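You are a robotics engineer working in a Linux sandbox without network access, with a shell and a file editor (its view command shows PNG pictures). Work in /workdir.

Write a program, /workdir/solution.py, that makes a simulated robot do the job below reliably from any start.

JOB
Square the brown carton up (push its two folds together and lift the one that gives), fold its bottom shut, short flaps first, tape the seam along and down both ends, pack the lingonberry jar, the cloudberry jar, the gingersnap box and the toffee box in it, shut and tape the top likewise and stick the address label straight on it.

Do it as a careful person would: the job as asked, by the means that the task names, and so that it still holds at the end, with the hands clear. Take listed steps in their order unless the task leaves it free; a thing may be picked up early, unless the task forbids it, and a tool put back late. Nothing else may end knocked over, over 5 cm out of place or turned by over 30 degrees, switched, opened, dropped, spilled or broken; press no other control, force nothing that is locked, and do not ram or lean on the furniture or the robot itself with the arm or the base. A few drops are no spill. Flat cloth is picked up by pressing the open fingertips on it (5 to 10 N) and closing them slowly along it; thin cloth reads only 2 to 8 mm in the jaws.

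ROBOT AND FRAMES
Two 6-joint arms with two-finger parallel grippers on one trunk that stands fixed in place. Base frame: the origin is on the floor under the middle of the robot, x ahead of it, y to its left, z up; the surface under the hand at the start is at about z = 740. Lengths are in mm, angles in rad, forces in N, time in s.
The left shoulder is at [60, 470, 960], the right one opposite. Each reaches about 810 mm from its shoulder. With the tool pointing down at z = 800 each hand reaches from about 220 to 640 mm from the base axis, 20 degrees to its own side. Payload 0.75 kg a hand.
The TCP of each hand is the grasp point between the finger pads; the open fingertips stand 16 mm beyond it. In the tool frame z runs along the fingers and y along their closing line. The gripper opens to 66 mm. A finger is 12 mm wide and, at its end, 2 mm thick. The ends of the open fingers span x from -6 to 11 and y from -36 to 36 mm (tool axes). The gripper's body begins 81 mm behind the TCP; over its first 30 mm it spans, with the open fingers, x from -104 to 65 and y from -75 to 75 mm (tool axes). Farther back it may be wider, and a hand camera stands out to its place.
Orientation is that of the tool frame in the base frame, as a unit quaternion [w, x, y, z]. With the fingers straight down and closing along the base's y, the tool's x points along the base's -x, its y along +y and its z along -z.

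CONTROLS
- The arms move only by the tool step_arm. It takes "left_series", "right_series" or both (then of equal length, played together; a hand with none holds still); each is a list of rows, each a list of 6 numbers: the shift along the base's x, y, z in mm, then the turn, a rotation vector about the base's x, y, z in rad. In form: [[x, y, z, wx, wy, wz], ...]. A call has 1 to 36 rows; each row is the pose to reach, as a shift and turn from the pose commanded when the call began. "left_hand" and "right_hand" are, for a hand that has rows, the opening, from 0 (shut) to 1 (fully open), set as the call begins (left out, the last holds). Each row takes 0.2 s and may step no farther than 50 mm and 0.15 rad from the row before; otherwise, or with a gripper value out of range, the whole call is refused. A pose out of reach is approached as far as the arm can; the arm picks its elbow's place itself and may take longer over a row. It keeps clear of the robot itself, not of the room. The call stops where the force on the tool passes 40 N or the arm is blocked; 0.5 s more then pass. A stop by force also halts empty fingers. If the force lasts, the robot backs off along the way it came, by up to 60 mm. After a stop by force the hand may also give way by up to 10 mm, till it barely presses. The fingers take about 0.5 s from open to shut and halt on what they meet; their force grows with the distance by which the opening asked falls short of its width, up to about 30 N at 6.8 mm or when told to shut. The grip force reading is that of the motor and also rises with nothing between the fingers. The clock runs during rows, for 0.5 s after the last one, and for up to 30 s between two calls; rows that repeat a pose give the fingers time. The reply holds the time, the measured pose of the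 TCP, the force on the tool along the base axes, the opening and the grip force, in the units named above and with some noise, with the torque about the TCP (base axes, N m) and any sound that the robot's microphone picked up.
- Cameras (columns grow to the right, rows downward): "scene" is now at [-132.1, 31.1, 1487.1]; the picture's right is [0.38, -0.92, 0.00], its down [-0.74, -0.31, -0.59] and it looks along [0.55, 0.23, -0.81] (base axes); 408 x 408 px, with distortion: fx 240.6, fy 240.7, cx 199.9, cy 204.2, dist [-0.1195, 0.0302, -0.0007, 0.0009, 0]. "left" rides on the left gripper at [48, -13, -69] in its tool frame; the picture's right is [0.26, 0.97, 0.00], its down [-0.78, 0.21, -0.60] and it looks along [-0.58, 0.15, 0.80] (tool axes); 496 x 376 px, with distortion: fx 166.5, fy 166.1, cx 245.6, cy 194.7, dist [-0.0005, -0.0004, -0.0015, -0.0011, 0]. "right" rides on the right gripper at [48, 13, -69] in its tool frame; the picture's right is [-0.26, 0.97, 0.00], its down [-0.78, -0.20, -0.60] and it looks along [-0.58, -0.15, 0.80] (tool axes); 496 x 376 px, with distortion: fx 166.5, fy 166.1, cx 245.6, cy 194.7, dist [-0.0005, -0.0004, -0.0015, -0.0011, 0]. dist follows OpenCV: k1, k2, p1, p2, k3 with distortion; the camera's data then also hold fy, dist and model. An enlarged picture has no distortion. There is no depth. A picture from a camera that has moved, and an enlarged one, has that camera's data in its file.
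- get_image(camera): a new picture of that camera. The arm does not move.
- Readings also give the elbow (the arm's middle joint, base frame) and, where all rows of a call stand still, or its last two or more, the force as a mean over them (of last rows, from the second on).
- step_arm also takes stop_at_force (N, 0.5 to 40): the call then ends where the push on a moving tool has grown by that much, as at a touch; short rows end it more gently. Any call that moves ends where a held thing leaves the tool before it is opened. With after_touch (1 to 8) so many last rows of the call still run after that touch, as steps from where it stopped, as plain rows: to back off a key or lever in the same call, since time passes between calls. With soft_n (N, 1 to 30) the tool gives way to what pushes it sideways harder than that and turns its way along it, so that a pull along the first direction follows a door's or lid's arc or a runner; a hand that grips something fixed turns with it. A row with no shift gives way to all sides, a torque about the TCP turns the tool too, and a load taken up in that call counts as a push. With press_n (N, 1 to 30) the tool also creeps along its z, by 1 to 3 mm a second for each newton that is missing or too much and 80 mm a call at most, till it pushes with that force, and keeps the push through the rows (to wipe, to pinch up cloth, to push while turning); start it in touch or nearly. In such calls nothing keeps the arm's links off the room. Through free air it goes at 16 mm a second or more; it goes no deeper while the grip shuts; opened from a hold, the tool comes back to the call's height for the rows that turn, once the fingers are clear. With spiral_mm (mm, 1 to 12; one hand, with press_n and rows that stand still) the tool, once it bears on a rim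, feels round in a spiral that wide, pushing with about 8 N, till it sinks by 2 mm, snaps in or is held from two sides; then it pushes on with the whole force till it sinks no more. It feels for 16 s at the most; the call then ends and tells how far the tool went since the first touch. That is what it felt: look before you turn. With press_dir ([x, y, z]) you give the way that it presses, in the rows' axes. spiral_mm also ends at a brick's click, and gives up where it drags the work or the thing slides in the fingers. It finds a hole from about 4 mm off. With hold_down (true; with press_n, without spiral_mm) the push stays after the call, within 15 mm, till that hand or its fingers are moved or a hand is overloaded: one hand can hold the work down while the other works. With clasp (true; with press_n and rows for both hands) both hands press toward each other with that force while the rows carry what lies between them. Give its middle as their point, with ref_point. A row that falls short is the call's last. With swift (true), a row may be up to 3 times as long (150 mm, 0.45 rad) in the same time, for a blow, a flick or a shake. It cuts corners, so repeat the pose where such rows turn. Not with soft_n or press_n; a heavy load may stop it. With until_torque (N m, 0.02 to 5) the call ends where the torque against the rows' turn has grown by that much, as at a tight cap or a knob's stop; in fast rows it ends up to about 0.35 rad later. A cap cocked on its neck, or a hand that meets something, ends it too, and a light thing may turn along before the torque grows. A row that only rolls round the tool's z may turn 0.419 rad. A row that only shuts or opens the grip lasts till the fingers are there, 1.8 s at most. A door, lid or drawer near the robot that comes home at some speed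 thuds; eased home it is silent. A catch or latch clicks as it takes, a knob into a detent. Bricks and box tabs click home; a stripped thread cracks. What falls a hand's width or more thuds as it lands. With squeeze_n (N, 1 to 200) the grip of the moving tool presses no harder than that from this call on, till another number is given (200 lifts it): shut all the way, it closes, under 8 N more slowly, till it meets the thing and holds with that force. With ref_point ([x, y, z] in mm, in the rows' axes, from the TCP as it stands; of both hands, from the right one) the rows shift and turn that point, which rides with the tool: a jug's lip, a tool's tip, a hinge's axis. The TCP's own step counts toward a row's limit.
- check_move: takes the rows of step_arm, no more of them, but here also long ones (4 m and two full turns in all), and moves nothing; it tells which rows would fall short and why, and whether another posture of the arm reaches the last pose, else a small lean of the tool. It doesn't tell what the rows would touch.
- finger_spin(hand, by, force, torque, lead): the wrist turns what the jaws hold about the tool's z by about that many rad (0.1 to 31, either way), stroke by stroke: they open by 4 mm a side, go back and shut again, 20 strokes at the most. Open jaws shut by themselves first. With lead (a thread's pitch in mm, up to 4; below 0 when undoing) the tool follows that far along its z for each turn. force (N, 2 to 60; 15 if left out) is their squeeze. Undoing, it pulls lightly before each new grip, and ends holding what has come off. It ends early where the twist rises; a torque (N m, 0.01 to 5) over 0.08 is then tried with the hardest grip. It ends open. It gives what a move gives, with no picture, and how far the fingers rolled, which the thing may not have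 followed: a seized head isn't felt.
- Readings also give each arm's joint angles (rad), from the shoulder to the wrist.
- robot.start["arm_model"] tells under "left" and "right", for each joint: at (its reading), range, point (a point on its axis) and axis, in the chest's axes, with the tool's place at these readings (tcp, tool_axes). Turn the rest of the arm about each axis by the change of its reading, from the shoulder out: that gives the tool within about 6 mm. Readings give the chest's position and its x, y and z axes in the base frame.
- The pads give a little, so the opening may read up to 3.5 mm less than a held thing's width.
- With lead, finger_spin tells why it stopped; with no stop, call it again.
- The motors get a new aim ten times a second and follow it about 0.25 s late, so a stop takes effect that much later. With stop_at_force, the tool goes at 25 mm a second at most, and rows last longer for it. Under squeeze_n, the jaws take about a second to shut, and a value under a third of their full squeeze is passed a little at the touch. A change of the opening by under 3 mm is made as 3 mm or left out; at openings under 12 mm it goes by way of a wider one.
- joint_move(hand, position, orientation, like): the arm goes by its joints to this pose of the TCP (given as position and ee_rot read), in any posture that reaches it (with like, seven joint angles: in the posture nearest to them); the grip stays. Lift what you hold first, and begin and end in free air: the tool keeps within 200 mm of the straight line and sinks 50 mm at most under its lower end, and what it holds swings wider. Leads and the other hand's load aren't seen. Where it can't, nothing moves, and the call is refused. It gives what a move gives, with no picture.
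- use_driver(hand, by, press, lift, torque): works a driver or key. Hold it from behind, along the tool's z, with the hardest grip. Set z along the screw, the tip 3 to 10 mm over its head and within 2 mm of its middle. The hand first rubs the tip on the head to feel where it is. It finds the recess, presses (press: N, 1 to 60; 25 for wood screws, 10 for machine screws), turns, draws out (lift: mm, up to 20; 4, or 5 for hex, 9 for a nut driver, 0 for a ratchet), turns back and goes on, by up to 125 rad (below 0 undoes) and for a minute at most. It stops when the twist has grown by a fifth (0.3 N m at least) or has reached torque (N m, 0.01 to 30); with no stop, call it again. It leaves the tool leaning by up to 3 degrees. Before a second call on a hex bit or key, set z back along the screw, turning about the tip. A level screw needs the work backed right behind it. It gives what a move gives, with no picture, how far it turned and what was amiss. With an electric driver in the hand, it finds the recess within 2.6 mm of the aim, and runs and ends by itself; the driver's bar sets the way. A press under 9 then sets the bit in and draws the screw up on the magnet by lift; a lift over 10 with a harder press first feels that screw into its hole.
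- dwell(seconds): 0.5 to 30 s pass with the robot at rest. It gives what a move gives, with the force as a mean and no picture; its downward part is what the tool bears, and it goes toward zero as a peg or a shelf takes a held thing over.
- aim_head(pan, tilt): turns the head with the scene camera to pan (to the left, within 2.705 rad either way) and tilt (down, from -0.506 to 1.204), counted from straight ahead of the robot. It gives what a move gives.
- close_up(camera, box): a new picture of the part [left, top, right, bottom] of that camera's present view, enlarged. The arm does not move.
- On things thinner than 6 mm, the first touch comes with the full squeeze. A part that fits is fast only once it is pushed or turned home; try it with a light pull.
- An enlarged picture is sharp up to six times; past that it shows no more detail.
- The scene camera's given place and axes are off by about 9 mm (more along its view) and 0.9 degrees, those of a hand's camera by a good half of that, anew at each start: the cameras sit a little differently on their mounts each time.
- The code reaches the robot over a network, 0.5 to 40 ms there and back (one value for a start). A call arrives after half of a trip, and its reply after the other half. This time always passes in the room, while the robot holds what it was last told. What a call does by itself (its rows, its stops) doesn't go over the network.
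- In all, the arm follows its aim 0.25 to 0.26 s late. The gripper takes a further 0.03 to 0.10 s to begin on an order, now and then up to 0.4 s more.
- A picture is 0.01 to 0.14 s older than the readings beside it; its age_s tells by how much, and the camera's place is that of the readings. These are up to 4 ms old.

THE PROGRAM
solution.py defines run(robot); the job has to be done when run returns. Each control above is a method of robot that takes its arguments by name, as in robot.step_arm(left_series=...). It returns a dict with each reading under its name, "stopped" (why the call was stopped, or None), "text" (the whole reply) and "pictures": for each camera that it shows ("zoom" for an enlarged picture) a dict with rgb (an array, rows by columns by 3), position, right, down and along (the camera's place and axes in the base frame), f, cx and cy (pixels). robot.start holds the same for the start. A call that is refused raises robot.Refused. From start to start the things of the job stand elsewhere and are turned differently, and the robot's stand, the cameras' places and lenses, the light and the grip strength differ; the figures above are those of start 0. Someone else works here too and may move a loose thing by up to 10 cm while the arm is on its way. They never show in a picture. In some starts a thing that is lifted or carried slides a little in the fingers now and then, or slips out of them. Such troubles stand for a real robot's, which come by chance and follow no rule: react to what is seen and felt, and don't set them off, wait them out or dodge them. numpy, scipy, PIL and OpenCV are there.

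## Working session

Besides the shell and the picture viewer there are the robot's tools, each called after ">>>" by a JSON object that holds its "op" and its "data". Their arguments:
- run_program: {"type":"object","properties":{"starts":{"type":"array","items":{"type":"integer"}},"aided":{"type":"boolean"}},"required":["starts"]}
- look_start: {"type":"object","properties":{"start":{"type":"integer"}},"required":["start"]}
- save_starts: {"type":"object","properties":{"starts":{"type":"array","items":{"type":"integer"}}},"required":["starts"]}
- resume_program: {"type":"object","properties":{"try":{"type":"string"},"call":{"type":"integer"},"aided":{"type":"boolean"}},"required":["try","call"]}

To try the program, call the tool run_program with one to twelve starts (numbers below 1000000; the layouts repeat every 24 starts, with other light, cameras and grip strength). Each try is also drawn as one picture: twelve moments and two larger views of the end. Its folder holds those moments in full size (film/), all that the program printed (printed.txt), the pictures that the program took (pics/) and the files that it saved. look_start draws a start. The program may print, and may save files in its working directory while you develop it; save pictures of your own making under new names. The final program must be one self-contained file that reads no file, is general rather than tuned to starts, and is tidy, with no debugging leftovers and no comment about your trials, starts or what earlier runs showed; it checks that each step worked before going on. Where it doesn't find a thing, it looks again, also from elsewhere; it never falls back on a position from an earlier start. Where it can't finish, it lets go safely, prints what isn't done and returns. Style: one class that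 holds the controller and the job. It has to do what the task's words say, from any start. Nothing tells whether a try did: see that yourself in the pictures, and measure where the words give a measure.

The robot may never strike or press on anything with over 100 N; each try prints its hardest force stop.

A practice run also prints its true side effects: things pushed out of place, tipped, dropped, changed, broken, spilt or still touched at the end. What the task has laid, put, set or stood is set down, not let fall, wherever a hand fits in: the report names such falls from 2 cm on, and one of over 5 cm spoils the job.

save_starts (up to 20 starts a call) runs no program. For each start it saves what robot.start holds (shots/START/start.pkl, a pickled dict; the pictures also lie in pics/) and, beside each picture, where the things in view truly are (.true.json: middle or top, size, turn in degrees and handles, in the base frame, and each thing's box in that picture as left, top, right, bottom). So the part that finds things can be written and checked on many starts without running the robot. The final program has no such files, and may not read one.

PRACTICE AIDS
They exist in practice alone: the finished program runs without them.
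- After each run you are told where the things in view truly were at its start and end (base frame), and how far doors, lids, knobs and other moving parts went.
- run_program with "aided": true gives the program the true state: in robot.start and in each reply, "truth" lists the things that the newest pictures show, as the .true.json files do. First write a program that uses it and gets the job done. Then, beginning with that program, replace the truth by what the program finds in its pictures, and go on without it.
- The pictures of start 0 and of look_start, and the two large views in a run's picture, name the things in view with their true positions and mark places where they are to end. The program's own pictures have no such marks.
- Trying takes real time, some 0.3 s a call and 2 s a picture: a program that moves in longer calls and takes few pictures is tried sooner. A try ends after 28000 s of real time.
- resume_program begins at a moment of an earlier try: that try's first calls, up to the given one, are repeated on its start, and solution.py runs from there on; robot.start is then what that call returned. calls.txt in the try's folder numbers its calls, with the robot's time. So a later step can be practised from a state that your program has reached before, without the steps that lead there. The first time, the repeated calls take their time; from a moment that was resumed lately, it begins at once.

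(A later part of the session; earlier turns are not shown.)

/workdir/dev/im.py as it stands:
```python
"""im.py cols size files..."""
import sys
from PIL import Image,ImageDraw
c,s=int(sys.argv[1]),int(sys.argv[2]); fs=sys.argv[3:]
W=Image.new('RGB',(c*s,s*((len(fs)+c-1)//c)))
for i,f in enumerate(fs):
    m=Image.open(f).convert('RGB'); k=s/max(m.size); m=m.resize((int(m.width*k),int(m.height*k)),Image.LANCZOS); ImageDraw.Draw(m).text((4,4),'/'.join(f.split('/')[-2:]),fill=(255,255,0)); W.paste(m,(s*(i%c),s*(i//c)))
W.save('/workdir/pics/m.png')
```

```bash
cd /workdir/dev; sed -n 1,340p c5_job.py
```

```text
class Job:
    # ------------------------------------------------------- what steps share

    def pick(self, what, ways, grips, touch=(), without=(), **options):
        """The way with the most room for a step: its key, its paths and the postures in which it begins."""
        room, key, paths, tracks = self.choose(ways, self.obstacles('carton', *without), list(touch), openings=for_both(grips), **options)
        if room < -8:
            raise Failed(f'there is no room to {what}')
        return key, paths, {h: t[0] for h, t in tracks.items()}

    def begin(self, starts, opening):
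        """Bring hands to where a step begins; a hand that has no part in it waits aside."""
        self.park(*[h for h in HANDS if h not in starts])
        self.travel(starts, {h: for_both(opening)[h] for h in starts})

    def go_to_carton(self, starts, opening):
        self.begin(starts, opening)
        self.confirm_carton()

    def leave_carton(self, expected, *others, flaps=()):
        self.set_carton(expected)
        self.park(*HANDS)
        self.see_carton(*others, flaps=flaps)

    def work(self, poses, **options):
        """Follow poses that are given in the carton's floor frame."""
        self.follow(on_floor(self.carton, poses), **options)

    def press(self, poses, stride, **options):
        """The same where the hands may be held up; says whether they may still press harder."""
        went = self.play(self.trace(on_floor(self.carton, poses), stride), **options)
        return went and max(np.linalg.norm(self.reading[h + '_ft_force']) for h in poses[0]) < 33

    def rise(self, hands, by, stride=12):
        self.follow({h: [raised(self.aimed(h), by)] for h in hands}, stride=stride)

    def across(self):
        """From the left fingertips to the right ones."""
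        return np.subtract(*[position + axes @ TOE for position, axes in map(self.pose, HANDS[::-1])])

    def reach_across(self):
        return np.linalg.norm(self.across())

    def come_down(self, hand, name, pose):
        """Lower the open hand round a thing, looking on the way whether it is still there; gives the pose reached."""
        shift = self.confirm(name, hand)
        self.follow({hand: [raised((pose[0] + shift, pose[1]), 36)]})
        self.settle(hand, within=2.5)
        pose = pose[0] + self.confirm(name, hand, shift), pose[1]
        self.follow({hand: [raised(pose, 33), pose]}, stride=8)
        if self.lag(hand)[2] < -12:
            raise Failed(f'the hand has come down on the {name}')
        return pose

    def touch_down(self, poses):
        """Lower the hands to about these poses, till they bear on something; gives how far each then is above its pose."""
        def pressing(hand):
            return vec(-self.lag(hand)[2] / 3.5, self.reading[hand + '_ft_force'][2] / 9)

        self.work([lifted(poses, 22)])
        self.work([lifted(poses, 7)], stride=4, rest=1)
        free, loose = {h: pressing(h) for h in poses}, list(poses)
        for height in np.arange(5, -18, -2):
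            self.work([{h: raised(poses[h], height) for h in loose}], rest=1)
            loose = [h for h in loose if (pressing(h) - free[h]).max() < 1]
            if not loose:
                return {h: self.pose(h)[0][2] - TABLE - poses[h][0][2] for h in poses}
        raise Failed('a hand finds nothing to bear on')

    # ---------------------------------------------------------- squaring it up

    def squaring(self):
        """Where the flat carton is to be squared up, and how far it is shoved meanwhile."""
        if 'flat' not in self.places:
            self.places['flat'] = self.squaring_place(self.carton)[1]
        if self.places['flat'] is None:
            raise Failed('there is no room to square the carton up')
        return self.places['flat']

    def drag(self):
        goal = self.squaring()[0]
        _, paths, starts = self.pick('drag the carton', self.drag_ways(self.carton, goal), 66)
        self.go_to_carton(starts, 66)
        level = self.touch_down({h: relative(self.carton['floor'], path[1]) for h, path in paths.items()})
        self.follow({h: [raised(pose, level[h] - 1.5) for pose in path[2:]] for h, path in paths.items()}, stride=7, press_n=8, press_dir=[0, 0, -1])
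        self.rise(paths, 65)
        for hand in paths:
            self.take_in(hand, 1.0)
        self.leave_carton(goal, self.carton)

    def square_up(self):
        before, lean = self.carton, self.carton['lean']
        shove = self.squaring()[1] if lean < FLAT else 0
        keys, paths, starts = self.pick('square the carton up', self.square_ways(self.carton, shove), 0)
        self.go_to_carton(starts, 0)
        if lean >= FLAT:
            self.touch_down({'left': raised(relative(self.carton['floor'], paths['left'][1]), -1)})
            self.follow({'right': paths['right'][1:2]})
        elif self.lift_fold(shove, keys, (7.8, 6.5, 9.0)[self.tries['square_up', None] % 3 - 1]):
            lean = 60
        else:
            return self.leave_carton(before, *leaning(before))
        self.bend_over(shove, keys, lean)
        self.leave_carton(squared(before, shove), *leaning(before))

    def lift_fold(self, shove, keys, height):
        """Push the flat carton's folds together, the right one at this height, and lift it; says whether it came up."""
        def at(lean, squeeze, sink=2.5):
            return {h: raised(self.at_fold(h, lean, squeeze, shove, *keys[h]), level[h] - sink * (h == 'left')) for h in HANDS}

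        level = dict.fromkeys(HANDS, 0.0)
        level = self.touch_down({h: raised(pose, -(pose[0] + pose[1] @ HEEL)[2]) for h, pose in at(2, -12).items()})
        lean = math.degrees((height - 2) / 140)
        self.work([at(lean, -12)], stride=1)
        self.settle('right', within=0.7)
        self.work([{'left': at(lean, 0)['left']}], stride=4)
        self.slack['left'] *= 0.3       # its joints' friction holds the left hand, and would add to the force that is read
        pressed, flat = 0.0, None
        for squeeze in range(5, 56, 3):
            gentle = self.press([at(lean + 0.24 * max(0.0, pressed - 5), squeeze)], 4, rest=1)
            pressed = self.reach_across() - 340 + squeeze
            if pressed > 8:
                flat = flat or self.reach_across()
                if self.reach_across() < flat - 3:
                    break
                if pressed > 40 or not gentle:
                    self.call('dwell', seconds=3)
                    break
        self.press([at(22, 0.7 * squeeze), at(35, 0.35 * squeeze)], 6)
        if self.has_opened():
            self.work([at(48, 4), at(60, 2, 0)], stride=6)
            return True
        if self.reach_across() > 334:
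            self.press([at(22, 0.4 * squeeze), at(4, 0.4 * squeeze), at(4, -14)], 6)
        else:
            self.rise(['right'], 30)
            self.work([at(45, -12)], stride=6)
        self.rise(HANDS, 60)
        return False

    def bend_over(self, shove, keys, lean):
        """Take the carton well past square, so that it is about square when it has sprung back."""
        def at(*leans):
            return [{h: self.at_fold(h, a, 2 * (a < 85), shove, *keys[h]) for h in HANDS} for a in leans]

        self.work(at(*[a for a in (20, 35, 48, 60, 70, 80, 88, 95, 102, 110, 120) if a > min(lean, 119)]), stride=6)
        for lean in (130, 138, 146):
            if not self.press(at(lean), 6):
                break
        self.work(at(lean - 12, 110, 100, 89), stride=8)
        self.work([{h: (p + vec(SIDE[h] * 14, 0, 6), r) for h, (p, r) in at(88)[0].items()}])

    # ------------------------------------------------------ carrying the carton

    def workplace(self):
        """The carton as it is to stand while its next end is shut."""
        top = UPRIGHT if BOTTOM_UP in self.taped else BOTTOM_UP
        if top not in self.places:
            self.places[top] = self.working_place(top)[1]
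        if self.places[top] is None:
            raise Failed('there is no room to work on the carton')
        return self.places[top]

    def turn(self, goal):
        before = self.carton
        _, paths, starts = self.pick('turn the carton', self.turn_ways(before, goal), 0)
        self.go_to_carton(starts, 0)
        self.follow({h: p[1:2] for h, p in paths.items()}, stride=12)
        self.settle(*HANDS)
        self.follow({h: p[2:] for h, p in paths.items()}, stride=6, swing=0.05)
        self.rise(HANDS, 60)
        self.leave_carton(goal, before)

    def stand_up(self):
        """One move toward the workplace: straight there, or first up on its end, or first round to where that can be done."""
        before, goal = self.carton, self.workplace()
        if before['top'] is None and min(self.carrying_room(before, goal), self.room_for(self.pinch_ways(before, goal), 30, 0)) < 6:
            top = goal['top']
            room, goal = self.standing_place(before, top)
            turned = self.turning_place(before, top, room + 2)[1] if room < 2 else None
            if turned:
                return self.turn(turned)
            if goal is None:
                raise Failed('there is no room to stand the carton up')
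        _, paths, starts = self.pick('carry the carton', self.pinch_ways(before, goal), 30)
        (hand, path), = paths.items()
        self.go_to_carton(starts, 30)
        self.aimed_at = [changed(goal, lean=90 if self.taped and before['top'] is None else before['lean'], upper=before['upper'].copy())]
        self.settle(hand)
        self.follow({hand: path[1:2]}, stride=8)
        self.grip({hand: 0})
        self.follow({hand: path[2:-2]}, stride=15)
        self.follow({hand: path[-2:-1]}, stride=4)
        self.grip({hand: 30})
        self.follow({hand: path[-1:]}, stride=12)
        self.leave_carton(*self.aimed_at, before)

    def roll_over(self):
        """Take the carton between both hands and roll it a quarter turn."""
        before, goal = self.carton, self.lying_place(self.carton)[1]
        if goal is None:
            raise Failed('there is no room to turn the carton over')
        _, paths, starts = self.pick('clasp the carton', self.clasp_ways(before, goal), CLASPING, kink=0.4)
        self.go_to_carton(starts, CLASPING)
        self.aimed_at = [changed(goal, lean=before['lean'])]
        self.follow({h: p[1:2] for h, p in paths.items()})
        self.settle(*HANDS)
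        self.follow({h: p[2:3] for h, p in paths.items()}, stride=4)
        shift = dict.fromkeys(HANDS, 0.0)
        for k, part in ((2, 0.5), *zip(range(2, 13), [1] * 11)):
            axis, lags = unit(self.across()), {h: self.lag(h) - shift[h] for h in HANDS}
            if k > 2 or part == 1:
                shift = {h: shift[h] + 0.6 * (lags[h] - axis * (axis @ (lags[h] - lags[OTHER[h]])) / 2) for h in HANDS}
            self.push = {h: (TIP * UP, -SIDE[h] * part * 11 * axis @ p[k][1]) for h, p in paths.items()}
            self.follow({h: [(p[k][0] + shift[h], p[k][1])] for h, p in paths.items()}, stride=8, swing=0.06, rest=2 * (k == 2))
            self.note_clasp(paths, k)
            if self.reach_across() < 2 * END - 16:
                break
        self.bear(dict.fromkeys(HANDS))
        axis = unit(self.across())
        self.follow({h: [(self.aimed(h)[0] + SIDE[h] * 22 * axis, self.aimed(h)[1])] for h in HANDS}, stride=6)
        self.rise(HANDS, 50)
        self.leave_carton(*self.aimed_at, before)

    # ---------------------------------------------------------------- the flaps

    def with_flaps(self, angle, flaps):
        return {**self.carton, 'upper': np.where(np.isin(np.arange(4), flaps), angle, self.carton['upper'])}

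    def fold_short_flaps(self):
        def at(*angles):
            return [{h: self.at_short_flap(h, top, a, *keys[h]) for h in HANDS} for a in angles]

        top = self.carton['top']
        keys, _, starts = self.pick('fold the short flaps', self.short_flap_ways(self.carton), 66)
        self.go_to_carton(starts, 66)
        self.work(at(-25))
        self.work(at(*range(-15, 121, 15)), stride=10)
        self.work(at(135, 145, 155, 163) if top == BOTTOM_UP else at(135, 144), stride=4)
        self.call('dwell', seconds=4)
        self.work(at(125, 105, 80, 50), stride=12)
        self.rise(HANDS, 50)
        self.leave_carton(self.with_flaps(90 if top == BOTTOM_UP else 80, SHORT), flaps=SHORT)

    def fold_long_flaps(self):
        empty = self.carton['top'] == BOTTOM_UP
        (first, side, *_), paths, starts = self.pick('fold a long flap', self.first_flap_ways(self.carton), 50, carton_boxes(self.carton, *SIDES))
        second = OTHER[first]
        self.go_to_carton(starts, {first: ASTRIDE * empty, second: 30 if empty else 66})
        self.follow({h: p[1:2] for h, p in paths.items()}, stride=10)
        if empty:
            self.grip({second: 0})
        self.follow({first: paths[first][2:]}, stride=8)
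        self.bear({first: -22 * UP})
        if empty:
            self.grip({second: 30})
        self.follow({second: paths[second][:1]}, stride=12)
        self.set_carton(self.with_flaps(90, [1 + side]))
        _, path, starts = self.pick('fold the other long flap', self.long_flap_ways(self.carton, second, -side), 0,
                                    self.arm_boxes(first, self.aim[first]), enough=10)
        paths.update(path)
        self.travel(starts, {second: 0})
        self.follow({second: paths[second][1:]}, stride=8)
        self.bear({second: -13 * UP})
        self.bear(dict.fromkeys(HANDS))
        self.follow({h: [p[-1], p[-2], p[-4], raised(p[-5], 10), raised(p[-5], 50)] for h, p in paths.items()}, stride=12)
        self.leave_carton(self.with_flaps(48, LONG), flaps=LONG)

    def splay(self):
        def at(*angles):
            return [{h: self.at_long_flap(h, UPRIGHT, a, 55, *keys[h], True) for h in HANDS} for a in angles]

        keys, _, starts = self.pick('bend the long flaps out', self.splay_ways(self.carton), 0)
        self.go_to_carton(starts, 0)
        self.work(at(20, *range(0, -111, -22)), stride=8)
        self.call('dwell', seconds=4)
        self.work(at(-85, -60, -35), stride=10)
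        self.rise(HANDS, 60)
        self.leave_carton(self.with_flaps(SPLAYED[0], LONG), flaps=LONG)

    # ------------------------------------------------------------------- taping

    def take_gun(self):
        self.see('gun')
        _, paths, starts = self.pick('take the tape gun', self.gun_ways(self.things['gun']), 45, without=('gun',), bends={'right': 1}, enough=5)
        self.begin(starts, 45)
        path = paths['right']
        self.come_down('right', 'gun', path[1])
        self.grip({'right': 0}, 5)
        if abs(self.width('right') - HANDLE) > 4:
            raise Failed('the hand has not got the tape gun by its handle')
        self.places.setdefault('gun', self.things['gun'])
        self.follow({'right': path[2:-1]}, stride=10, swing=0.06)
        del self.world['gun']
        self.set_grasp(GUN_GRASP)
        self.opening['right'] = HANDLE
        self.follow({'right': path[-1:]}, stride=12)

    def hang_gun(self):
        """A gun that has swivelled swings back where it hangs from fingers that point a little upward."""
        ways = ((None, {'right': [(vec(x, -400, z), tool(heading, -22)) for z in (1100, 1105)]}) for heading in (80, 60, 100) for x in (420, 480))
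        self.travel(self.pick('let the tape gun hang', ways, HANDLE, bends={'right': 1})[2], pace=0.6)
        self.call('dwell', seconds=3)
        self.see_grasp()

    def put_gun_back(self):
        """It is laid down the way it was taken up, so that its nose is on the table before the hand gets steep."""
        def way():
            self.see_grasp()
            if swivel_of(self.grasp) > 30:
                self.hang_gun()
            return self.pick('put the tape gun back', self.gun_ways_back(self.places['gun']), 45, bends={'right': 1}, held={'right': []}, enough=5)

        self.travel(way()[2], pace=0.6)
        place, paths, starts = way()
        self.travel(starts, pace=0.6)
        path = paths['right']
        self.follow({'right': path[1:2]}, stride=10)
        self.set_grasp(None)
        self.set_thing('gun', place)
        self.follow({'right': path[2:-1]}, stride=8, swing=0.06)
        self.grip({'right': 45}, 4)
        self.follow({'right': path[-1:]}, stride=12)
        self.park('right')
        self.see('gun')

    def tidy_gun(self):
        self.take_gun()
        self.put_gun_back()

    def roller(self):
        """The roller's middle in the carton's floor frame, as the arm's readings have it."""
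        return relative(self.carton['floor'], within(within(self.pose('right'), self.grasp), (ROLLER, np.eye(3))))[0]

    def guide(self, *stations, force=0.0, **options):
        """Take the roller through stations (way, lean, off), pressing it on with about this force, and keep it to the seam.
        Pressed on, the gun swivels in the jaws till the roller lies flat, which then runs in line with the TCP."""
        poses = [self.at_seam(self.grasp, self.carton['top'], *s, self.steer, self.tilt) for s in stations]
        normal = outline(self.carton['top'], stations[-1][0])[1]
```

```bash
cd /workdir/dev; sed -n 340,665p c5_job.py
```

```text
        normal = outline(self.carton['top'], stations[-1][0])[1]
        self.push['right'] = self.grasp[0] + self.grasp[1] @ ROLLER, -force * normal @ poses[-1][1]
        self.work([{'right': pose} for pose in poses], **options)
        stray = relative(self.carton['floor'], self.pose('right'))[0][1] - poses[-1][0][1] + self.steer if force > 6 else self.roller()[1]
        self.steer = np.clip(self.steer - 0.8 * stray, -12, 12)
        if self.width('right') < HANDLE - 8:
            raise Failed('the tape gun has slipped out')

    def stick(self, way, lean, most):
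        """Press the roller on till the tape is heard to take, or with the most force: the force, and whether it was heard."""
        self.guide((way, lean, 8), stride=10, rest=1)
        self.guide((way, lean, 0), stride=3, rest=1)
        taken = 'rip' in self.heard()
        for force in np.arange(2.5, most + 0.1, 2.5):
            self.guide((way, lean, 0), force=force, rest=2)
            if 'rip' in self.heard() or (taken and force >= 5):
                return force, True
        return most, False

    def roll_on(self, force, *stations):
        """Roll the tape on through stations (way, lean), pressing harder where it isn't heard to run."""
        silent = 0
        for station in stations:
            self.guide((*station, 0), force=force, stride=6)
            silent = 0 if 'rip' in self.heard() else silent + 1
            if silent > 1:
                raise Failed('the tape does not run')
            force += 4 * silent
        return force

    def hold_down(self, hold, opening):
        """The left fingers come down to both sides of the gap between the long flaps, and press them shut."""
        (x, y, *axes), top, flaps = hold, self.carton['top'], self.carton['upper'][::2]
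        gap, clear = 35 * (sin(flaps[0]) - sin(flaps[1])), max(10, 70 * cos(min(flaps)))
        above, *way = [self.on_top(top, z, x, y + aside, *axes) for z, aside in ((clear + 18, gap), (clear - 2, gap), (clear / 2, gap), (-5, 0))]
        self.travel({'left': self.posture('left', within(self.carton['floor'], above))}, {'left': opening})
        self.work([{'left': pose} for pose in way], stride=9)
        self.bear({'left': -20 * UP})

    def let_go(self):
        self.bear({'left': None})
        self.rise(['left'], 40, 9)
        self.set_carton(self.with_flaps(90, LONG + SHORT))
        self.park('left')

    def tape(self):
        """One strip: up the right end, along the seam and down the left end, while the left hand holds the carton."""
        before, top, shut = self.carton, self.carton['top'], self.with_flaps(90, LONG + SHORT)
        self.take_gun()
        self.see_grasp()
        (lean, hold), _, starts = self.pick('tape the right end', self.first_end_ways(shut, self.grasp), {'left': 66, 'right': HANDLE},
                                            carton_boxes(shut), bends=TAPING)
        self.travel({'right': starts['right']}, pace=0.6)
        self.confirm_carton()
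        self.hold_down(hold, 66)
        self.see_grasp(True)
        self.steer = self.tilt = 0.0
        force, taken = self.stick(FIRST, lean, 15)
        if not taken:
            self.guide((FIRST, lean, 25), stride=8)
            raise Failed('the tape does not take')
        self.guide((FIRST - 12, lean, 0), force=force + 2, stride=6)
        self.guide((FIRST - 14, lean, 8), (112, lean, 14), stride=6)
        self.stick(130, lean, 12.5)
        self.guide((128, lean, 12), (110, 0.7 * lean, 16), (92, -10, 16), stride=8)
        force = self.roll_on(self.stick(92, -10, 20)[0] + 5, (68, -5), (44, 0), (20, 0))
        self.let_go()
        self.roll_on(force, (-3, 5), (-26, 10), (-49, 10), (-72, 10), (-95, 10))
        _, lean, self.tilt, hold = self.last_end_way(self.carton, self.grasp, self.obstacles('carton'))
        self.steer = 0.0
        self.guide((-95, 15, 11), (-111, 35, 12), (-125, 78, 12), (-134, 78, 12), stride=7)
        self.hold_down(hold, HOLDING)
        self.see_grasp()
        self.roll_on(self.stick(-134, 78, 15)[0] + 2.5, (-151, (78 + lean) / 2), (LAST, lean))
        self.guide((LAST, lean, 16), stride=5)
        self.let_go()
        self.work([{'right': self.cutting(self.grasp, top)}], stride=10)
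        self.put_gun_back()
        self.see_carton(before, flaps=LONG)
        if self.is_taped():
            self.taped.add(top)

    # ------------------------------------------------------------------ packing

    def take_item(self, hand, name, dips):
        """Lift an item; gives the dip at which the hand holds it."""
        room, dip, paths, tracks = self.item_room(hand, name, self.things[name], dips, rolls=ROLLS[:3] if hand == 'left' else (0,))
        if room < -8:
            raise Failed(f'there is no room to take the {name}')
        rolled = abs(paths[hand][1][1][2, 1])
        self.begin({hand: tracks[hand][0]}, min(66, SIZES[name][1] + GAPE + 25 * rolled))
        on = self.come_down(hand, name, paths[hand][1])
        above = raised(on, 75)
        self.grip({hand: 0}, 6, squeeze_n=200 if 'jar' in name else 9)
        if not self.has_item(hand, name):
            raise Failed(f'the hand has not got the {name}')
        self.opening[hand] = SIZES[name][1]
        del self.world[name]
        self.load[hand] = name, self.things[name], [above, on]
        self.held[hand] = self.item_in_hand(name, dip)
        self.follow({hand: [above]}, stride=10)
        return dip

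    def has_item(self, hand, name):
        """A jar is held by its lid, and a box may be held aslant."""
        least, most = (-12, 4) if 'jar' in name else (-6, 13)
        return least < self.width(hand) - SIZES[name][1] < most

    def set_item(self, hand, name, frame, path, packing=False):
        self.travel({hand: inverse(hand, *path[0], 1)[0]}, pace=0.8)
        if packing:
            self.confirm_carton()
        if not self.has_item(hand, name):
            raise Failed(f'the {name} has slipped out')
        self.follow({hand: path[1:-1] + [raised(path[-1], 12)]}, stride=12)
        if packing and self.lag(hand)[2] < -16 and self.tries['pack', name] < 7:
            self.follow({hand: path[-2::-1]}, stride=10)
            raise Failed(f'the {name} does not go down into the carton')
        self.settle(hand)
        self.follow({hand: path[-1:]}, stride=4)
        self.grip({hand: min(66, max(SIZES[name][1], self.width(hand)) + 10)}, 4, squeeze_n=200)
        self.held[hand], self.load[hand] = [], None
        self.follow({hand: path[-2::-1]}, stride=10)
        self.set_thing(name, (frame[0], rz(yaw_of(frame))))
        self.note_set(hand, name)

    def left_dips(self, name):
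        """The most room that the left hand has to take an item, and the dips that leave it enough."""
        rooms = {dip: self.item_room('left', name, self.things[name], [dip], rolls=ROLLS[:3])[0] for dip in DIPS}
        return max(rooms.values()), [dip for dip, room in rooms.items() if room >= min(3, max(rooms.values()) - 1)]

    def shift_item(self, name, place, dips):
        if place is None:
            raise Failed(f'there is no room to set the {name} down')
        _, dip, paths, _ = self.item_room('left', name, place, dips)
        self.take_item('left', name, [dip])
        self.set_item('left', name, place, paths['left'])
        self.park('left')

    def draw_out(self, name, place):
        """Slide a box to a place nearby, between the open fingers."""
        _, _, paths, tracks = self.item_room('left', name, self.things[name], DIPS, rolls=ROLLS)
        self.begin({'left': tracks['left'][0]}, 66)
        position, axes = self.come_down('left', name, paths['left'][1])
        shift = place[0] - self.things[name][0]
        self.follow({'left': [(position + shift + beyond * unit(shift), axes) for beyond in (6, 0)]}, stride=5)
        self.rise(['left'], 75, 10)
        self.set_thing(name, place)
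        self.park('left')

    def set_aside(self, name):
        self.see(name)
        dips = self.left_dips(name)[1]
        self.shift_item(name, self.spare_place(name, dips)[1], dips)

    def unpacked(self):
        """The items that are still to go in: the boxes first, and from right to left."""
        return sorted(set(ITEMS) - set(self.packed), key=lambda name: ('jar' in name, self.things[name][0][1]))

    def pack(self):
        """Put the next item in, or pass it on to where the right hand can take it, or free it from what hems it in."""
        name, *rest = self.unpacked()
        self.see(name)
        ways, frame = self.ways_in(name), self.things[name]
        right = self.item_room('right', name, frame, ways)[0]
        if right < 3:
            left, dips = self.left_dips(name)
            near = sorted((other for other in rest if np.linalg.norm(self.things[other][0] - frame[0]) < 110), key=lambda other: 'box' in other)
            if 'box' in name and max(left, right) < 1:
                room, place = self.drawn_place(name)
                if min(room, self.item_room('left', name, frame, DIPS, rolls=ROLLS)[0]) > max(left + 2, right + 2, 1 if near else -8):
                    return self.draw_out(name, place)
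            room, place = self.passing_place(name, dips, ways)
            if near and max(right, min(left, room)) < (1 if 'jar' in near[0] else -3):
                return self.set_aside(near[0])
            if min(left, room) > right + 2 and self.tries['pack', name] < 6:
                return self.shift_item(name, place, dips)
        self.set_item('right', name, *ways[self.take_item('right', name, ways)], packing=True)
        view = self.look_by('right')
        self.park('right')
        if self.is_packed(name, view):
            self.packed.append(name)
        self.see_carton()
        if len(self.packed) == len(ITEMS):
            self.world = {k: v for k, v in self.world.items() if k not in ITEMS}

    # ---------------------------------------------------------------- labelling

    def label(self):
        self.see('label')
        ways = dict(self.peel_ways(self.things['label']))
        rooms = {key: self.room_for(self.laying_way(key), 0, -50) for key in ways}
        key, paths, starts = self.pick('take the label', [way for way in ways.items() if rooms[way[0]] >= min(-3, max(rooms.values()))], 20,
                                       self.world['label'] + self.world['carton'], ('label',))
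        path = paths['left']
        self.begin(starts, 20)
        self.confirm('label')
        self.follow({'left': path[1:2]})
        self.settle('left')
        self.follow({'left': path[2:3]}, stride=6)
        self.grip({'left': 0}, 5)
        self.follow({'left': path[3:]}, stride=6)
        self.travel(self.pick('lay the label on', self.laying_way(key), 0)[2], pace=0.6)
        if not self.feeder_is_bare():
            raise Failed('the label has stayed on the feeder')
        slip = self.see_label_slip(key)
        try:
            self.confirm_carton()
        except Failed:
            self.see_carton()
        self.lay_label(self.laying_way(key, *slip)[0][1]['left'])
        self.labelled = self.find_label()

    def lay_label(self, path):
        """The right hand holds the label while the left one lets go, and then pats and wipes it on."""
        def on(x, z=0.0):
            return {'right': raised(self.on_label(x, skew, dip), z)}

        skew, dip = self.pick('wipe the label', self.wipe_ways(), 44, carton_boxes(self.carton))[0]
        self.follow({'left': path[1:2]})
        self.settle('left')
        for part in (path[2:4], path[4:6], path[6:9]):
            self.follow({'left': part}, stride=5)
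        self.travel({'right': self.posture('right', within(self.carton['floor'], on(30, 40)['right']))}, {'right': 44})
        self.work([on(30, 2), on(30, -7)], stride=6)
        self.grip({'left': 13})
        self.follow({'left': path[9:]}, stride=5)
        self.work([on(30, 12)])
        self.park('left')
        for x in range(48, -49, -16):
            self.work([on(x, 10), on(x, -2)], stride=6)
            self.bear({'right': -10 * UP})
            self.push.clear()
            self.work([on(x, 10)], stride=6)
        self.work([on(-48, 22), on(50, 22)], grips={'right': 6})
        self.work([on(50, -4), on(-52, -4), on(-52, 30)], stride=6)
        self.leave_carton(self.carton)

    # ------------------------------------------------------------------ the job

    def init_job(self):
        self.carton, self.aimed_at, self.places, self.load = None, [], {}, dict.fromkeys(HANDS)
        self.taped, self.packed, self.labelled = set(), [], False
        self.steer = self.tilt = 0.0
        self.tries = collections.Counter()

    def astray(self, place, step):
        """Whether the carton is too far from a place; the more often it was taken there, the less exact it has to be."""
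        off, tries = relative(self.carton['floor'], place['floor']), self.tries[step, self.carton['top']]
        return tries < 4 and (np.linalg.norm(off[0]) > 14 + 7 * tries or abs(yaw_of(off)) > 5 + 2 * tries)

    def next_step(self):
        """What the carton, as it was last seen, needs next."""
        top, lean, flaps = (self.carton[k] for k in ('top', 'lean', 'upper'))
        if top is None:
            if lean < FLAT and self.astray(self.squaring()[0], 'drag'):
                return self.drag
            return self.square_up if lean < 74 else self.stand_up
        if top in self.taped:
            off = relative(self.places['gun'], self.things['gun'])
            if (np.linalg.norm(off[0]) > 38 or abs(yaw_of(off)) > 22) and self.tries['tidy_gun', top] < 2:
                return self.tidy_gun
            return self.roll_over if top == BOTTOM_UP else self.label
        if not self.packed and np.abs(flaps).max() < 25 and self.astray(self.workplace(), 'stand_up'):
            return self.stand_up
        if top == UPRIGHT and len(self.packed) < len(ITEMS):
            return self.splay if max(flaps[::2]) > -35 and not self.packed else self.pack
        if min(flaps[::2]) > (34 if self.tries['fold_long_flaps', top] < 2 else 25):
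            return self.tape
        return self.fold_short_flaps if min(flaps[1::2]) < 62 else self.fold_long_flaps

    def let_everything_go(self):
        """After a mishap: put down what the hands carry, take them off the carton and bring them aside."""
        self.push.clear()
        if self.grasp is not None and self.width('right') < HANDLE - 8:
            self.set_grasp(None)
        for hand in HANDS:
            if self.load[hand] and not self.has_item(hand, self.load[hand][0]):
                self.held[hand], self.load[hand] = [], None
            if not self.held[hand]:
                self.grip({hand: np.clip(self.width(hand) + 16, 30, 66)}, squeeze_n=200)
        for hand in HANDS:
            with contextlib.suppress(Failed):
                self.rise([hand], 30)
                self.rise([hand], 50)
        self.park(*[h for h in HANDS if not self.held[h]])
        if self.grasp is not None:
            self.put_gun_back()
        for hand in HANDS:
            if self.load[hand]:
                self.set_item(hand, *self.load[hand])
        self.park(*HANDS)

    def do_job(self):
        mishaps = 0
        while not self.labelled:
            try:
                step, self.aimed_at = self.next_step(), []
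                key = step.__name__, self.unpacked()[0] if step == self.pack else self.carton['top']
                self.tries[key] += 1
                if self.tries[key] > (8 if step == self.pack else 6):
                    break
                step()
            except (Failed, self.robot.Refused) as mishap:
                print(f'Mishap: {mishap}.')
                mishaps += 1
                self.let_everything_go()
                if mishaps > 10:
                    break
                self.take_stock()

    def undone(self):
        steps = {'square the carton up': self.taped or (self.carton and self.carton['lean'] > 74), 'shut and tape the bottom': BOTTOM_UP in self.taped,
                 **{f'pack the {name}': name in self.packed for name in ITEMS},
                 'shut and tape the top': UPRIGHT in self.taped, 'stick the label on': self.labelled}
        return [step for step, done in steps.items() if not done]

    def run(self):
        try:
            self.get_ready()
            self.do_job()
        except (Failed, self.robot.Refused) as mishap:
            print(f'Giving up: {mishap}.')
            with contextlib.suppress(Failed, self.robot.Refused):
                self.let_everything_go()
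        print('Not done: ' + ', '.join(self.undone()) + '.' if self.undone() else 'The carton is packed, taped and labelled.')
```

```bash
cd /workdir/dev; cat z9.py; ls ../runs/121_start184 ../runs/121_start184/pics | head -50; cat ../runs/121_start184/printed.txt | head -20; cat dev.py | head -170
```

```text
"""offline calibration replay: z9.py RUNGLOB"""
import sys,glob,json,pickle,runpy,os,io,contextlib,time
import numpy as np, cv2
g=runpy.run_path('/workdir/solution.py'); globals().update({k:v for k,v in g.items() if not k.startswith('__')})
def pic(f):
    d=json.load(open(f[:-4]+'.json')); d={k:(np.array(v,float) if isinstance(v,list) and k!='dist' else v) for k,v in d.items()}; d['rgb']=cv2.imread(f)[...,::-1].copy(); return d
class R:
    Refused=KeyError
    start=pickle.load(open('/workdir/shots/0/start.pkl','rb'))
def replay(D):
    T=pickle.load(open(D+'/trace.pkl','rb')); T=[[t for t in T if t['n']<=int(l.split()[0])][-1] for l in open(D+'/calls.txt') if 'get_image' in l]
    F=sorted(f for f in glob.glob(D+'/pics/*.png') if not os.path.basename(f).startswith('000'))
    b=B(R()); b.truth={}; b.note=lambda *a:None; b.overview=pic(F[0]); pictures=[pic(f) for f in F[1:5]]
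    b.survey(pictures); H=[]; T=T[1:]
    for f in F[5:]:
        if 'zoom' in f:
            if H: break
            continue
        h=f.split('_')[-1][:-4]; H.append((h,pic(f),T.pop(0)[h]['read']))
    return b,pictures,H
if __name__=='__main__':
  for D in sorted(sum([glob.glob('/workdir/runs/'+a) for a in sys.argv[1:]],[])):
    b,pictures,H=replay(D); s=b
    grid,usable=s.ground(s.overview['position']); rgb=s.mosaic(pictures[1:],grid); ground=grid,usable,s.grain(rgb)[0]; ties=[]; out={h:'' for h in HANDS}
    m=(s.grain(rgb)[1]>0); sat=(rgb[150:430,400:900,0]>=253).mean()
    for k,(hand,p,q) in enumerate(H):
        guess=s.corrected(hand,p,q); below=np.r_[guess['position'][:2],TABLE]
        guess['position']+=on_level(s.overview,project(s.corrected('scene',s.overview),below),TABLE)[0]-below
        found=s.register(ground,guess,20 if any(t[0]==hand for t in ties) else 40)
        out[hand]+=' %2d'%(len(found[0]) if found is not None else 0)
        if found is not None: ties.append((hand,p,q,found[0],project(s.overview,found[1]),found[1][:,2]))
        if ties and (k+1==len(H) or H[k+1][0]=='left' or hand=='right'): s.adjust(ties,{})
    print(D[-12:],int(D.split('start')[1])%24,'sat %.2f wood %.2f'%(sat,m[150:430,400:900].mean()),'L',out['left'],' R',out['right'],len(b.things),flush=True)
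../runs/121_start184:
calls.txt
film
film.png
pics
printed.txt
solution.py

../runs/121_start184/pics:
000_left.json
000_left.png
000_right.json
000_right.png
000_scene.json
000_scene.png
003_scene.json
003_scene.png
004_zoom.json
004_zoom.png
005_zoom.json
005_zoom.png
006_zoom.json
006_zoom.png
007_zoom.json
007_zoom.png
010_left.json
010_left.png
011_right.json
011_right.png
013_left.json
013_left.png
014_right.json
014_right.png
017_left.json
017_left.png
018_right.json
018_right.png
020_left.json
020_left.png
021_right.json
021_right.png
024_left.json
024_left.png
025_right.json
025_right.png
028_left.json
028_left.png
029_right.json
029_right.png
031_left.json
Mishap: there is no room to square the carton up.
Mishap: there is no room to square the carton up.
Mishap: there is no room to square the carton up.
Mishap: there is no room to square the carton up.
Mishap: there is no room to square the carton up.
Mishap: there is no room to square the carton up.
Mishap: there is no room to square the carton up.
Not done: square the carton up, shut and tape the bottom, pack the gingersnap box, pack the toffee box, pack the lingonberry jar, pack the cloudberry jar, shut and tape the top, stick the label on.
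import pickle, time, json, os
np.set_printoptions(precision=1, suppress=True, linewidth=170)
TRACE=[]
class Dev:
    n=0
    def call(self,name,**k):
        self.n+=1
        try: r=super().call(name,**k)
        except self.robot.Refused as e: print('REFUSED',name,str(e)[:200]); raise
        if not hasattr(self,'truth'): self.truth={}
        self.take_truth(r)
        if 'left_position' in r: TRACE.append(dict(n=self.n,name=name,t=r['time_s'],stop=r['stopped'],heard=self.heard(),floor=(self.carton or {}).get('floor'),**{h:dict(q=self.joints(h),aim=self.aim[h].copy(),read=self.read_joints(h),slack=self.slack[h].copy(),trim=self.trim[h].copy(),err=self.joint_error[h].copy(),moved=h+'_series' in k,F=np.array(r[h+'_ft_force']),T=np.array(r[h+'_wrist_torque']),w=r[h+'_gripper_width']) for h in HANDS}))
        if r.get('stopped'): print('STOP',self.n,r['stopped'][:90])
        for l in r['text'].split('\n'):
            if not l.startswith(('time_s','left_','right_','chest','head pan','left joints','right joints','picture','truth','taken','stops so far','stopped in')) and 'heard: rip' not in l and 'times; it has' not in l and l.strip() and name!='check_move' and not self.mock(): print('  >>',self.n,l[:200])
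        return r
    def take_truth(self,r):
        if r.get('truth'):
            self.fresh=set()
            for t in r['truth']:
                if getattr(self,'gauge',None):
                    a,d=self.gauge; t=dict(t); f=lambda p:[round(float(v),1) for v in rz(a)@vec(*p)+d]
                    if 'centre' in t: t['centre']=f(t['centre'])
                    if 'yaw' in t: t['yaw']=round(t['yaw']+a,1)
                    if t.get('handles'): t['handles']=[f(h) for h in t['handles']]
                k=t['name'].replace('brown carton ','').replace('brown ',''); self.truth[k]=t; self.fresh.add(k)
    def free_way(self,hand,goal,*a):
        t=time.time(); w=super().free_way(hand,goal,*a)
        if getattr(self,'verbose',0) or time.time()-t>3: print('   way',hand,'%.1fs'%(time.time()-t),*[np.degrees(q).round().astype(int) for q in [self.aim[hand]]+w])
        return w
    def show(self,*hs,tag=''):
        for h in hs:
            p,R=self.pose(h)
            print(self.n,tag,h[0],'p',p,'lag',self.lag(h),'rot',np.degrees(turn_of(self.aimed(h)[1]@R.T)),'F',np.round(self.reading[h+'_ft_force']),'w',self.width(h),self.reading[h+'_gripper_force'])
    def dump(self,name):
        pickle.dump({k:v for k,v in self.__dict__.items() if k not in('robot','reading','heard','ties','log','last','choose') and not callable(v)},open(name+'.pkl','wb'))
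LEAF={0:(175,116,318,117),1:(241,96,385,83),2:(185,92,325,71),3:(218,71,362,50),4:(215,94,357,80),5:(216,85,357,86),6:(218,64,358,80),7:(234,104,378,84),8:(233,55,372,90),9:(215,87,357,89),10:(210,107,348,81),11:(184,105,322,122),12:(172,100,307,128),13:(255,103,395,77),14:(176,52,318,75),15:(217,113,355,96),16:(253,88,394,98),17:(215,107,355,103),18:(162,81,302,63),19:(166,85,306,104),20:(230,78,370,80),21:(250,52,395,53),22:(235,82,376,101),23:(172,65,312,78)}
class Truth:
    """perception stand-ins"""
    def note(s,name,score,frame):
        k={'label':'address label','gun':'blue tape gun','board':'preserve board'}.get(name,name); t=s.truth.get(k)
        if 'jar' in k and t: t=min([s.truth[j] for j in ITEMS[2:]],key=lambda t:np.linalg.norm(frame[0]-t['centre']))
        if s.joint_error['left'].any() and score<0.55 and name!='board': print('  ',name[:8],'%.2f'%score,*([(frame[0]-t['centre'])[:2],'' if 'jar' in k else round(wrap(yaw_of(frame)-t['yaw'],180),1)] if t else [frame[0][:2]]),end='\n' if name==ITEMS[3] else ';')
    def set_gauge(s):
        P=[(s.things[n][0][:2],vec(*s.truth[k]['centre'][:2])) for n,k in (('carton','carton'),('label','address label'),('gun','blue tape gun'),('toffee box',)*2,('gingersnap box',)*2) if n in s.things and k in s.truth]
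        A,Bq=map(np.array,zip(*P)); f=lambda x:(Bq@rz(x[0])[:2,:2].T+x[1:]-A).ravel()
        x=least_squares(f,np.zeros(3),loss='cauchy').x; s.gauge=(x[0],vec(*x[1:],0))
    def mock(s): return type(s.robot).__name__=='Mock'
    def true_world(s,i):
        T=s.truth; fr=lambda t:(vec(*t['centre']),rz(t['yaw']))
        s.set_thing('board',fr(T['preserve board'])); s.things['label']=fr(T['address label'])
        s.things.update({k:fr(T[k]) for k in ITEMS})
        for k in ITEMS: s.world[k]=item_boxes(k,s.things[k])
        if 'address label' in T: s.world['label']=placed(fr(T['address label']),[block((-60,-35,-75),(60,85,0)),block((-38,-57,-2),(38,0,0))])
        s.things['gun']=fr(T['blue tape gun']); s.world['gun']=placed(s.things['gun'],GUN)
        u=LEAF[i]; p,q=vec(900-3*u[1],700-3*u[0],TABLE),vec(900-3*u[3],700-3*u[2],TABLE)
        s.world['leaflet']=placed(((p+q)/2,rz(bearing(q-p))@rx(-15)),[block((-215,0,0),(215,20,280))])
    def true_carton(s):
        T=s.truth; c=T['carton']; yaw=c['yaw']; x,y,z=c['centre']
        t=[T[k]['now'] for k in('right wall','left wall') if k in s.fresh] or [T.get('left wall',{'now':88})['now']]; t=t[0]
        now=lambda k,e:T.get('%s %s flap'%(k,e),{'now':0})['now']
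        if c['tilt']<45: return lying_carton(x,y,yaw,t)
        if c['tilt']>135:
            o=vec(x,y,0)+rz(yaw)@vec(70*cos(t),0,0); k=lying_carton(*(o-rz(yaw)@vec(70*cos(t),0,0))[:2],yaw,t,True); k['upper']=vec(*[now(a,'top') for a in('back','right','front','left')]); return k
        up=1 if z>830 else -1; o=vec(x,y,0)+rz(yaw)@vec(70*cos(t),up*71.75,0)
        if up>0: return standing_carton(o[0],o[1],yaw,BOTTOM_UP,[now(a,'bottom') for a in('front','right','back','left')],t)
        return standing_carton(o[0],o[1],yaw,UPRIGHT,[now(a,'top') for a in('back','right','front','left')],180-t)
    def record(s,tag,view,**more):
        if s.mock(): return
        view={k:v for k,v in view.items() if k not in('colours','edges','layers')}
        cv2.imwrite('s%03d_%s.png'%(s.n,tag),view['rgb'][...,::-1])
        pickle.dump(dict(tag=tag,view=view,**more,things=dict(s.things),held=dict(s.held),wood=s.wood,truth={k:dict(v) for k,v in s.truth.items()},fresh=set(s.fresh),prior=s.carton,q={h:s.joints(h) for h in HANDS},open={h:s.width(h) for h in HANDS},grasp=s.grasp,world=dict(s.world)),open('d%03d_%s.pkl'%(s.n,tag),'wb'))
    def off(s,c):
        if 'carton' not in s.fresh: return ''
        t=s.true_carton(); r=relative(t['floor'],c['floor'])
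        return ' err %s %.0f tilt %d lean %.0f %s'%(r[0][:2].round(),yaw_of(r),s.truth['carton']['tilt'],t['lean'],t['upper'].round())
    def look(s,point,width):
        s.last=super().look(point,width); return s.last
    def note_carton(s,width,score,c,found):
        s.record('carton',s.last)
        print(s.n,'%.0fs carton'%s.reading['time_s'],width,'%.2f'%score,c['floor'][0][:2].round(),round(yaw_of(c['floor'])),'lean %.0f'%c['lean'],c['upper'].round(),'|'+s.off(c))
    def note_confirm(s,view,found):
        s.record('confirm',view)
        if not found or found[0]<0.42: print(s.n,'  confirm',found and '%.2f'%found[0],s.off(s.carton))
    def note_opened(s,view,scores):
        s.record('up',view); print(s.n,'  opened',np.round(scores,2).tolist(),s.off(s.carton))
    def note_thing(s,name,tag,view,score,frame):
        s.record('thing',view,name=name,how=tag); k={'label':'address label','gun':'blue tape gun'}.get(name,name); t=s.truth.get(k) if k in s.fresh else None
        if 'jar' in k and t: t=min([s.truth[j] for j in ITEMS[2:] if j in s.truth],key=lambda t:np.linalg.norm(frame[0]-t['centre']))
        print(s.n,'  ',tag,name[:6],'%.2f'%score,frame[0][:2].round(),*([(frame[0]-t['centre']).round(),'' if 'jar' in k else round(wrap(yaw_of(frame)-t['yaw'],180)),'tilt',t['tilt']] if t else []))
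    def note_set(s,hand,name):
        if s.mock(): return
        s.record('set',s.look_by(hand),name=name,hand=hand); t=s.truth.get(name)
        if 'jar' in name and t: t=min([s.truth[j] for j in ITEMS[2:] if j in s.truth],key=lambda t:np.linalg.norm(s.things[name][0]-t['centre']))
        if t: print(s.n,'   set',name[:6],hand,relative(s.carton['floor'],(vec(*t['centre']),np.eye(3)))[0].round(),round(t['yaw']-yaw_of(s.carton['floor'])),'tilt',t['tilt'])
    def true_grasp(s):
        g=s.truth.get('blue tape gun')
        if not g or not g.get('handles') or 'blue tape gun' not in s.fresh: return None
        C=vec(*g['centre']); d=unit(vec(*g['handles'][0])-C); p,R=s.pose('right'); y=R@GUN_GRASP[1][:,1]
        z=unit(np.cross(-d,y)); G=np.column_stack([-d,np.cross(z,-d),z])@rz(-math.degrees(math.atan2(18,94)))
        return relative((p,R),(C,G))
    def note_grasp(s,score,g,view):
        t=s.true_grasp(); s.record('grasp2',view,true=t); rl=lambda g:g[0]+g[1]@ROLLER
        print(s.n,'  grasp %.2f'%score,'turn %.0f'%np.degrees(turn_of(g[1]@GUN_GRASP[1].T))[1],'err',t and (rl(g)-rl(t)).round(),'w',s.width('right'))
    def guide(s,*st,**k):
        super().guide(*st,**k)
        if not s.mock() and s.truth and SWIVEL and k.get('force') and (st[-1][0] in(FIRST-12,20,-49,-95,LAST) or st[-1][0] in(92,-134) and 'rip' in s.heard()):
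            keep=s.reading; heard=s.heard(); v=s.look_by('right'); t=s.true_grasp(); s.record('rc',v); s.reading=keep
            if t: print(s.n,'     at',st[-1][0],'f %.1f steer %.0f'%(k['force'],s.steer),heard[7:],'w',s.width('right'),'turn %.0f'%np.degrees(turn_of(t[1]@GUN_GRASP[1].T))[1],relative(s.carton['floor'],within(within(s.pose('right'),t),(ROLLER,np.eye(3))))[0].round(),'tilt',s.tilt)
    def note_clasp(s,paths,k):
        if s.mock() or not CLASP: return
        keep=s.reading; v=s.look(s.pose('left')[0]/2+s.pose('right')[0]/2,450); s.record('clasp',v); s.reading=keep; c=s.truth['carton']; R=s.carton['floor'][1]
        print(s.n,'   clasp',k,'%.0f'%s.reach_across(),*[((s.pose(h)[0]-paths[h][k][0])@R).round().astype(int) for h in HANDS],'tilt',c['tilt'],'yaw',c['yaw'],'z',c['centre'][2])
    def note_tape(s,view,g):
        s.record('tape',view)
        if g.min()<0.3: print(s.n,'  tape',(g*100).round())
    def note_packed(s,name,score):
        if score<0.5: print(s.n,'  packed',name[:6],'%.2f'%score)
    def note_feeder(s,view,w): s.record('feeder',view); print(s.n,'  feeder %.2f'%w)
    def note_slip(s,view,score,slip,values): s.record('slip',view); print(s.n,'  slip %.2f'%score,slip[0].round(),'%.1f'%yaw_of(slip),values[4:].round())
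    def note_label(s,view,score,frame):
        s.record('label',view); t=s.truth.get('address label'); r=relative(s.carton['floor'],frame)
        print(s.n,'  label %.2f'%score,r[0].round(),round(yaw_of(r)),t and (relative(s.carton['floor'],(vec(*t['centre']),np.eye(3)))[0].round(),round(t['yaw']-yaw_of(s.carton['floor'])),t['tilt']))
    def pick(s,what,ways,grips,touch=(),without=(),**options):
        choose=s.choose; got=[]
        def spy(*a,**k): got.append(choose(*a,**k)); return got[-1]
        s.choose=spy
        try: return super().pick(what,ways,grips,touch,without,**options)
        finally:
            del s.choose
            if got and got[-1][0]<9: print('   pick',what,'%.0f'%got[-1][0],str(got[-1][1])[:70] if "gun back" not in what else "")
    def next_step(s):
        t=time.process_time(); f=super().next_step(); s.dump('at%03d'%s.n)
        print('== %d %s %.0fs cpu %.0f'%(s.n,f.__name__,s.reading['time_s'],time.process_time()),*(['plan %.0f'%(time.process_time()-t)] if time.process_time()-t>5 else []))
        if (f.__name__,s.carton['top'])==UNTIL or f.__name__==UNTIL: raise KeyError('until')
        return f
    def let_everything_go(s):
        if not s.mock(): s.record('mishap',s.look(s.carton['frame'][0],600))
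        s.mishaps=getattr(s,'mishaps',0)+1
        if s.mishaps>MISHAPS: raise KeyError('mishaps')
        return super().let_everything_go()
    def get_ready(s):
        if STATE: return
        if s.mock():
            s.overview=s.picture('scene'); s.true_world(layout_of(s)); s.set_carton(s.true_carton()); return
        super().get_ready()
        if s.truth: s.set_gauge()
class Mocked:
    def __getattribute__(s,name):
        if name in MOCKED and type(object.__getattribute__(s,'robot')).__name__=='Mock': return lambda *a,**k:MOCKED[name]
        return object.__getattribute__(s,name)
    def width(s,hand):
        return HANDLE if s.mock() and hand=='right' and s.opening[hand] in(0,HANDLE) else super().width(hand)
MOCKED=dict(see_label_slip=(0,0),see_carton=None,confirm_carton=None,has_opened=True,see=None,confirm=np.zeros(3),see_grasp=None,is_taped=True,is_packed=True,feeder_is_bare=True,look_by=None,find_label=True,has_item=True,take_stock=None)
UNTIL=None; MISHAPS=2; SWIVEL=False; CLASP=False
LAYC= {0: [434.0, 280.0], 1: [506.0, 215.0], 2: [508.0, 156.0], 3: [518.0, 107.0], 4: [507.0, 249.0], 5: [534.0, 130.0], 6: [517.0, 141.0], 7: [467.0, 62.0], 8: [518.0, 76.0], 9: [484.0, 130.0], 10: [458.0, 92.0], 11: [427.0, 140.0], 12: [446.0, 340.0], 13: [504.0, 106.0], 14: [529.0, 271.0], 15: [519.0, 170.0], 16: [474.0, 16.0], 17: [446.0, 111.0], 18: [515.0, 246.0], 19: [467.0, 262.0], 20: [537.0, 179.0], 21: [592.0, 36.0], 22: [520.0, 124.0], 23: [497.0, 199.0]}
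def layout_of(b): return min(LAYC,key=lambda i:np.hypot(*(vec(*LAYC[i])-b.truth['address label']['centre'][:2])))
def quiet(f):
    def run(robot):
        import contextlib,traceback,sys
        if type(robot).__name__=='Mock': return f(robot)
        out=sys.stdout
        with open('log.txt','w',buffering=1) as o, contextlib.redirect_stdout(o):
            try: f(robot); print('END')
            except Exception as e:
                tb=traceback.extract_tb(e.__traceback__); print('EXC',repr(e),[(t.name,t.lineno) for t in tb][-5:])
        pickle.dump(TRACE,open('trace.pkl','wb'))
        print(''.join(open('log.txt').readlines()[-1:]))
    return run
```

```bash
cd /workdir/dev; D=../runs/121_start184/pics; python3 im.py 3 500 $D/000_scene.png $D/003_scene.png $D/004_zoom.png $D/005_zoom.png $D/006_zoom.png $D/007_zoom.png; cat $D/003_scene.json
```

```text
{"position": [-120.3, -0.1, 1494.3], "right": [-0.001, -1.0, 0.0], "down": [-0.7509, 0.0007, -0.6604], "along": [0.6604, -0.0007, -0.7509], "f": 203.2, "cx": 199.9, "cy": 204.2, "fy": 203.3, "dist": [-0.1195, 0.0302, -0.0007, 0.0009, 0], "model": "radial", "age_s": 0.052}
```

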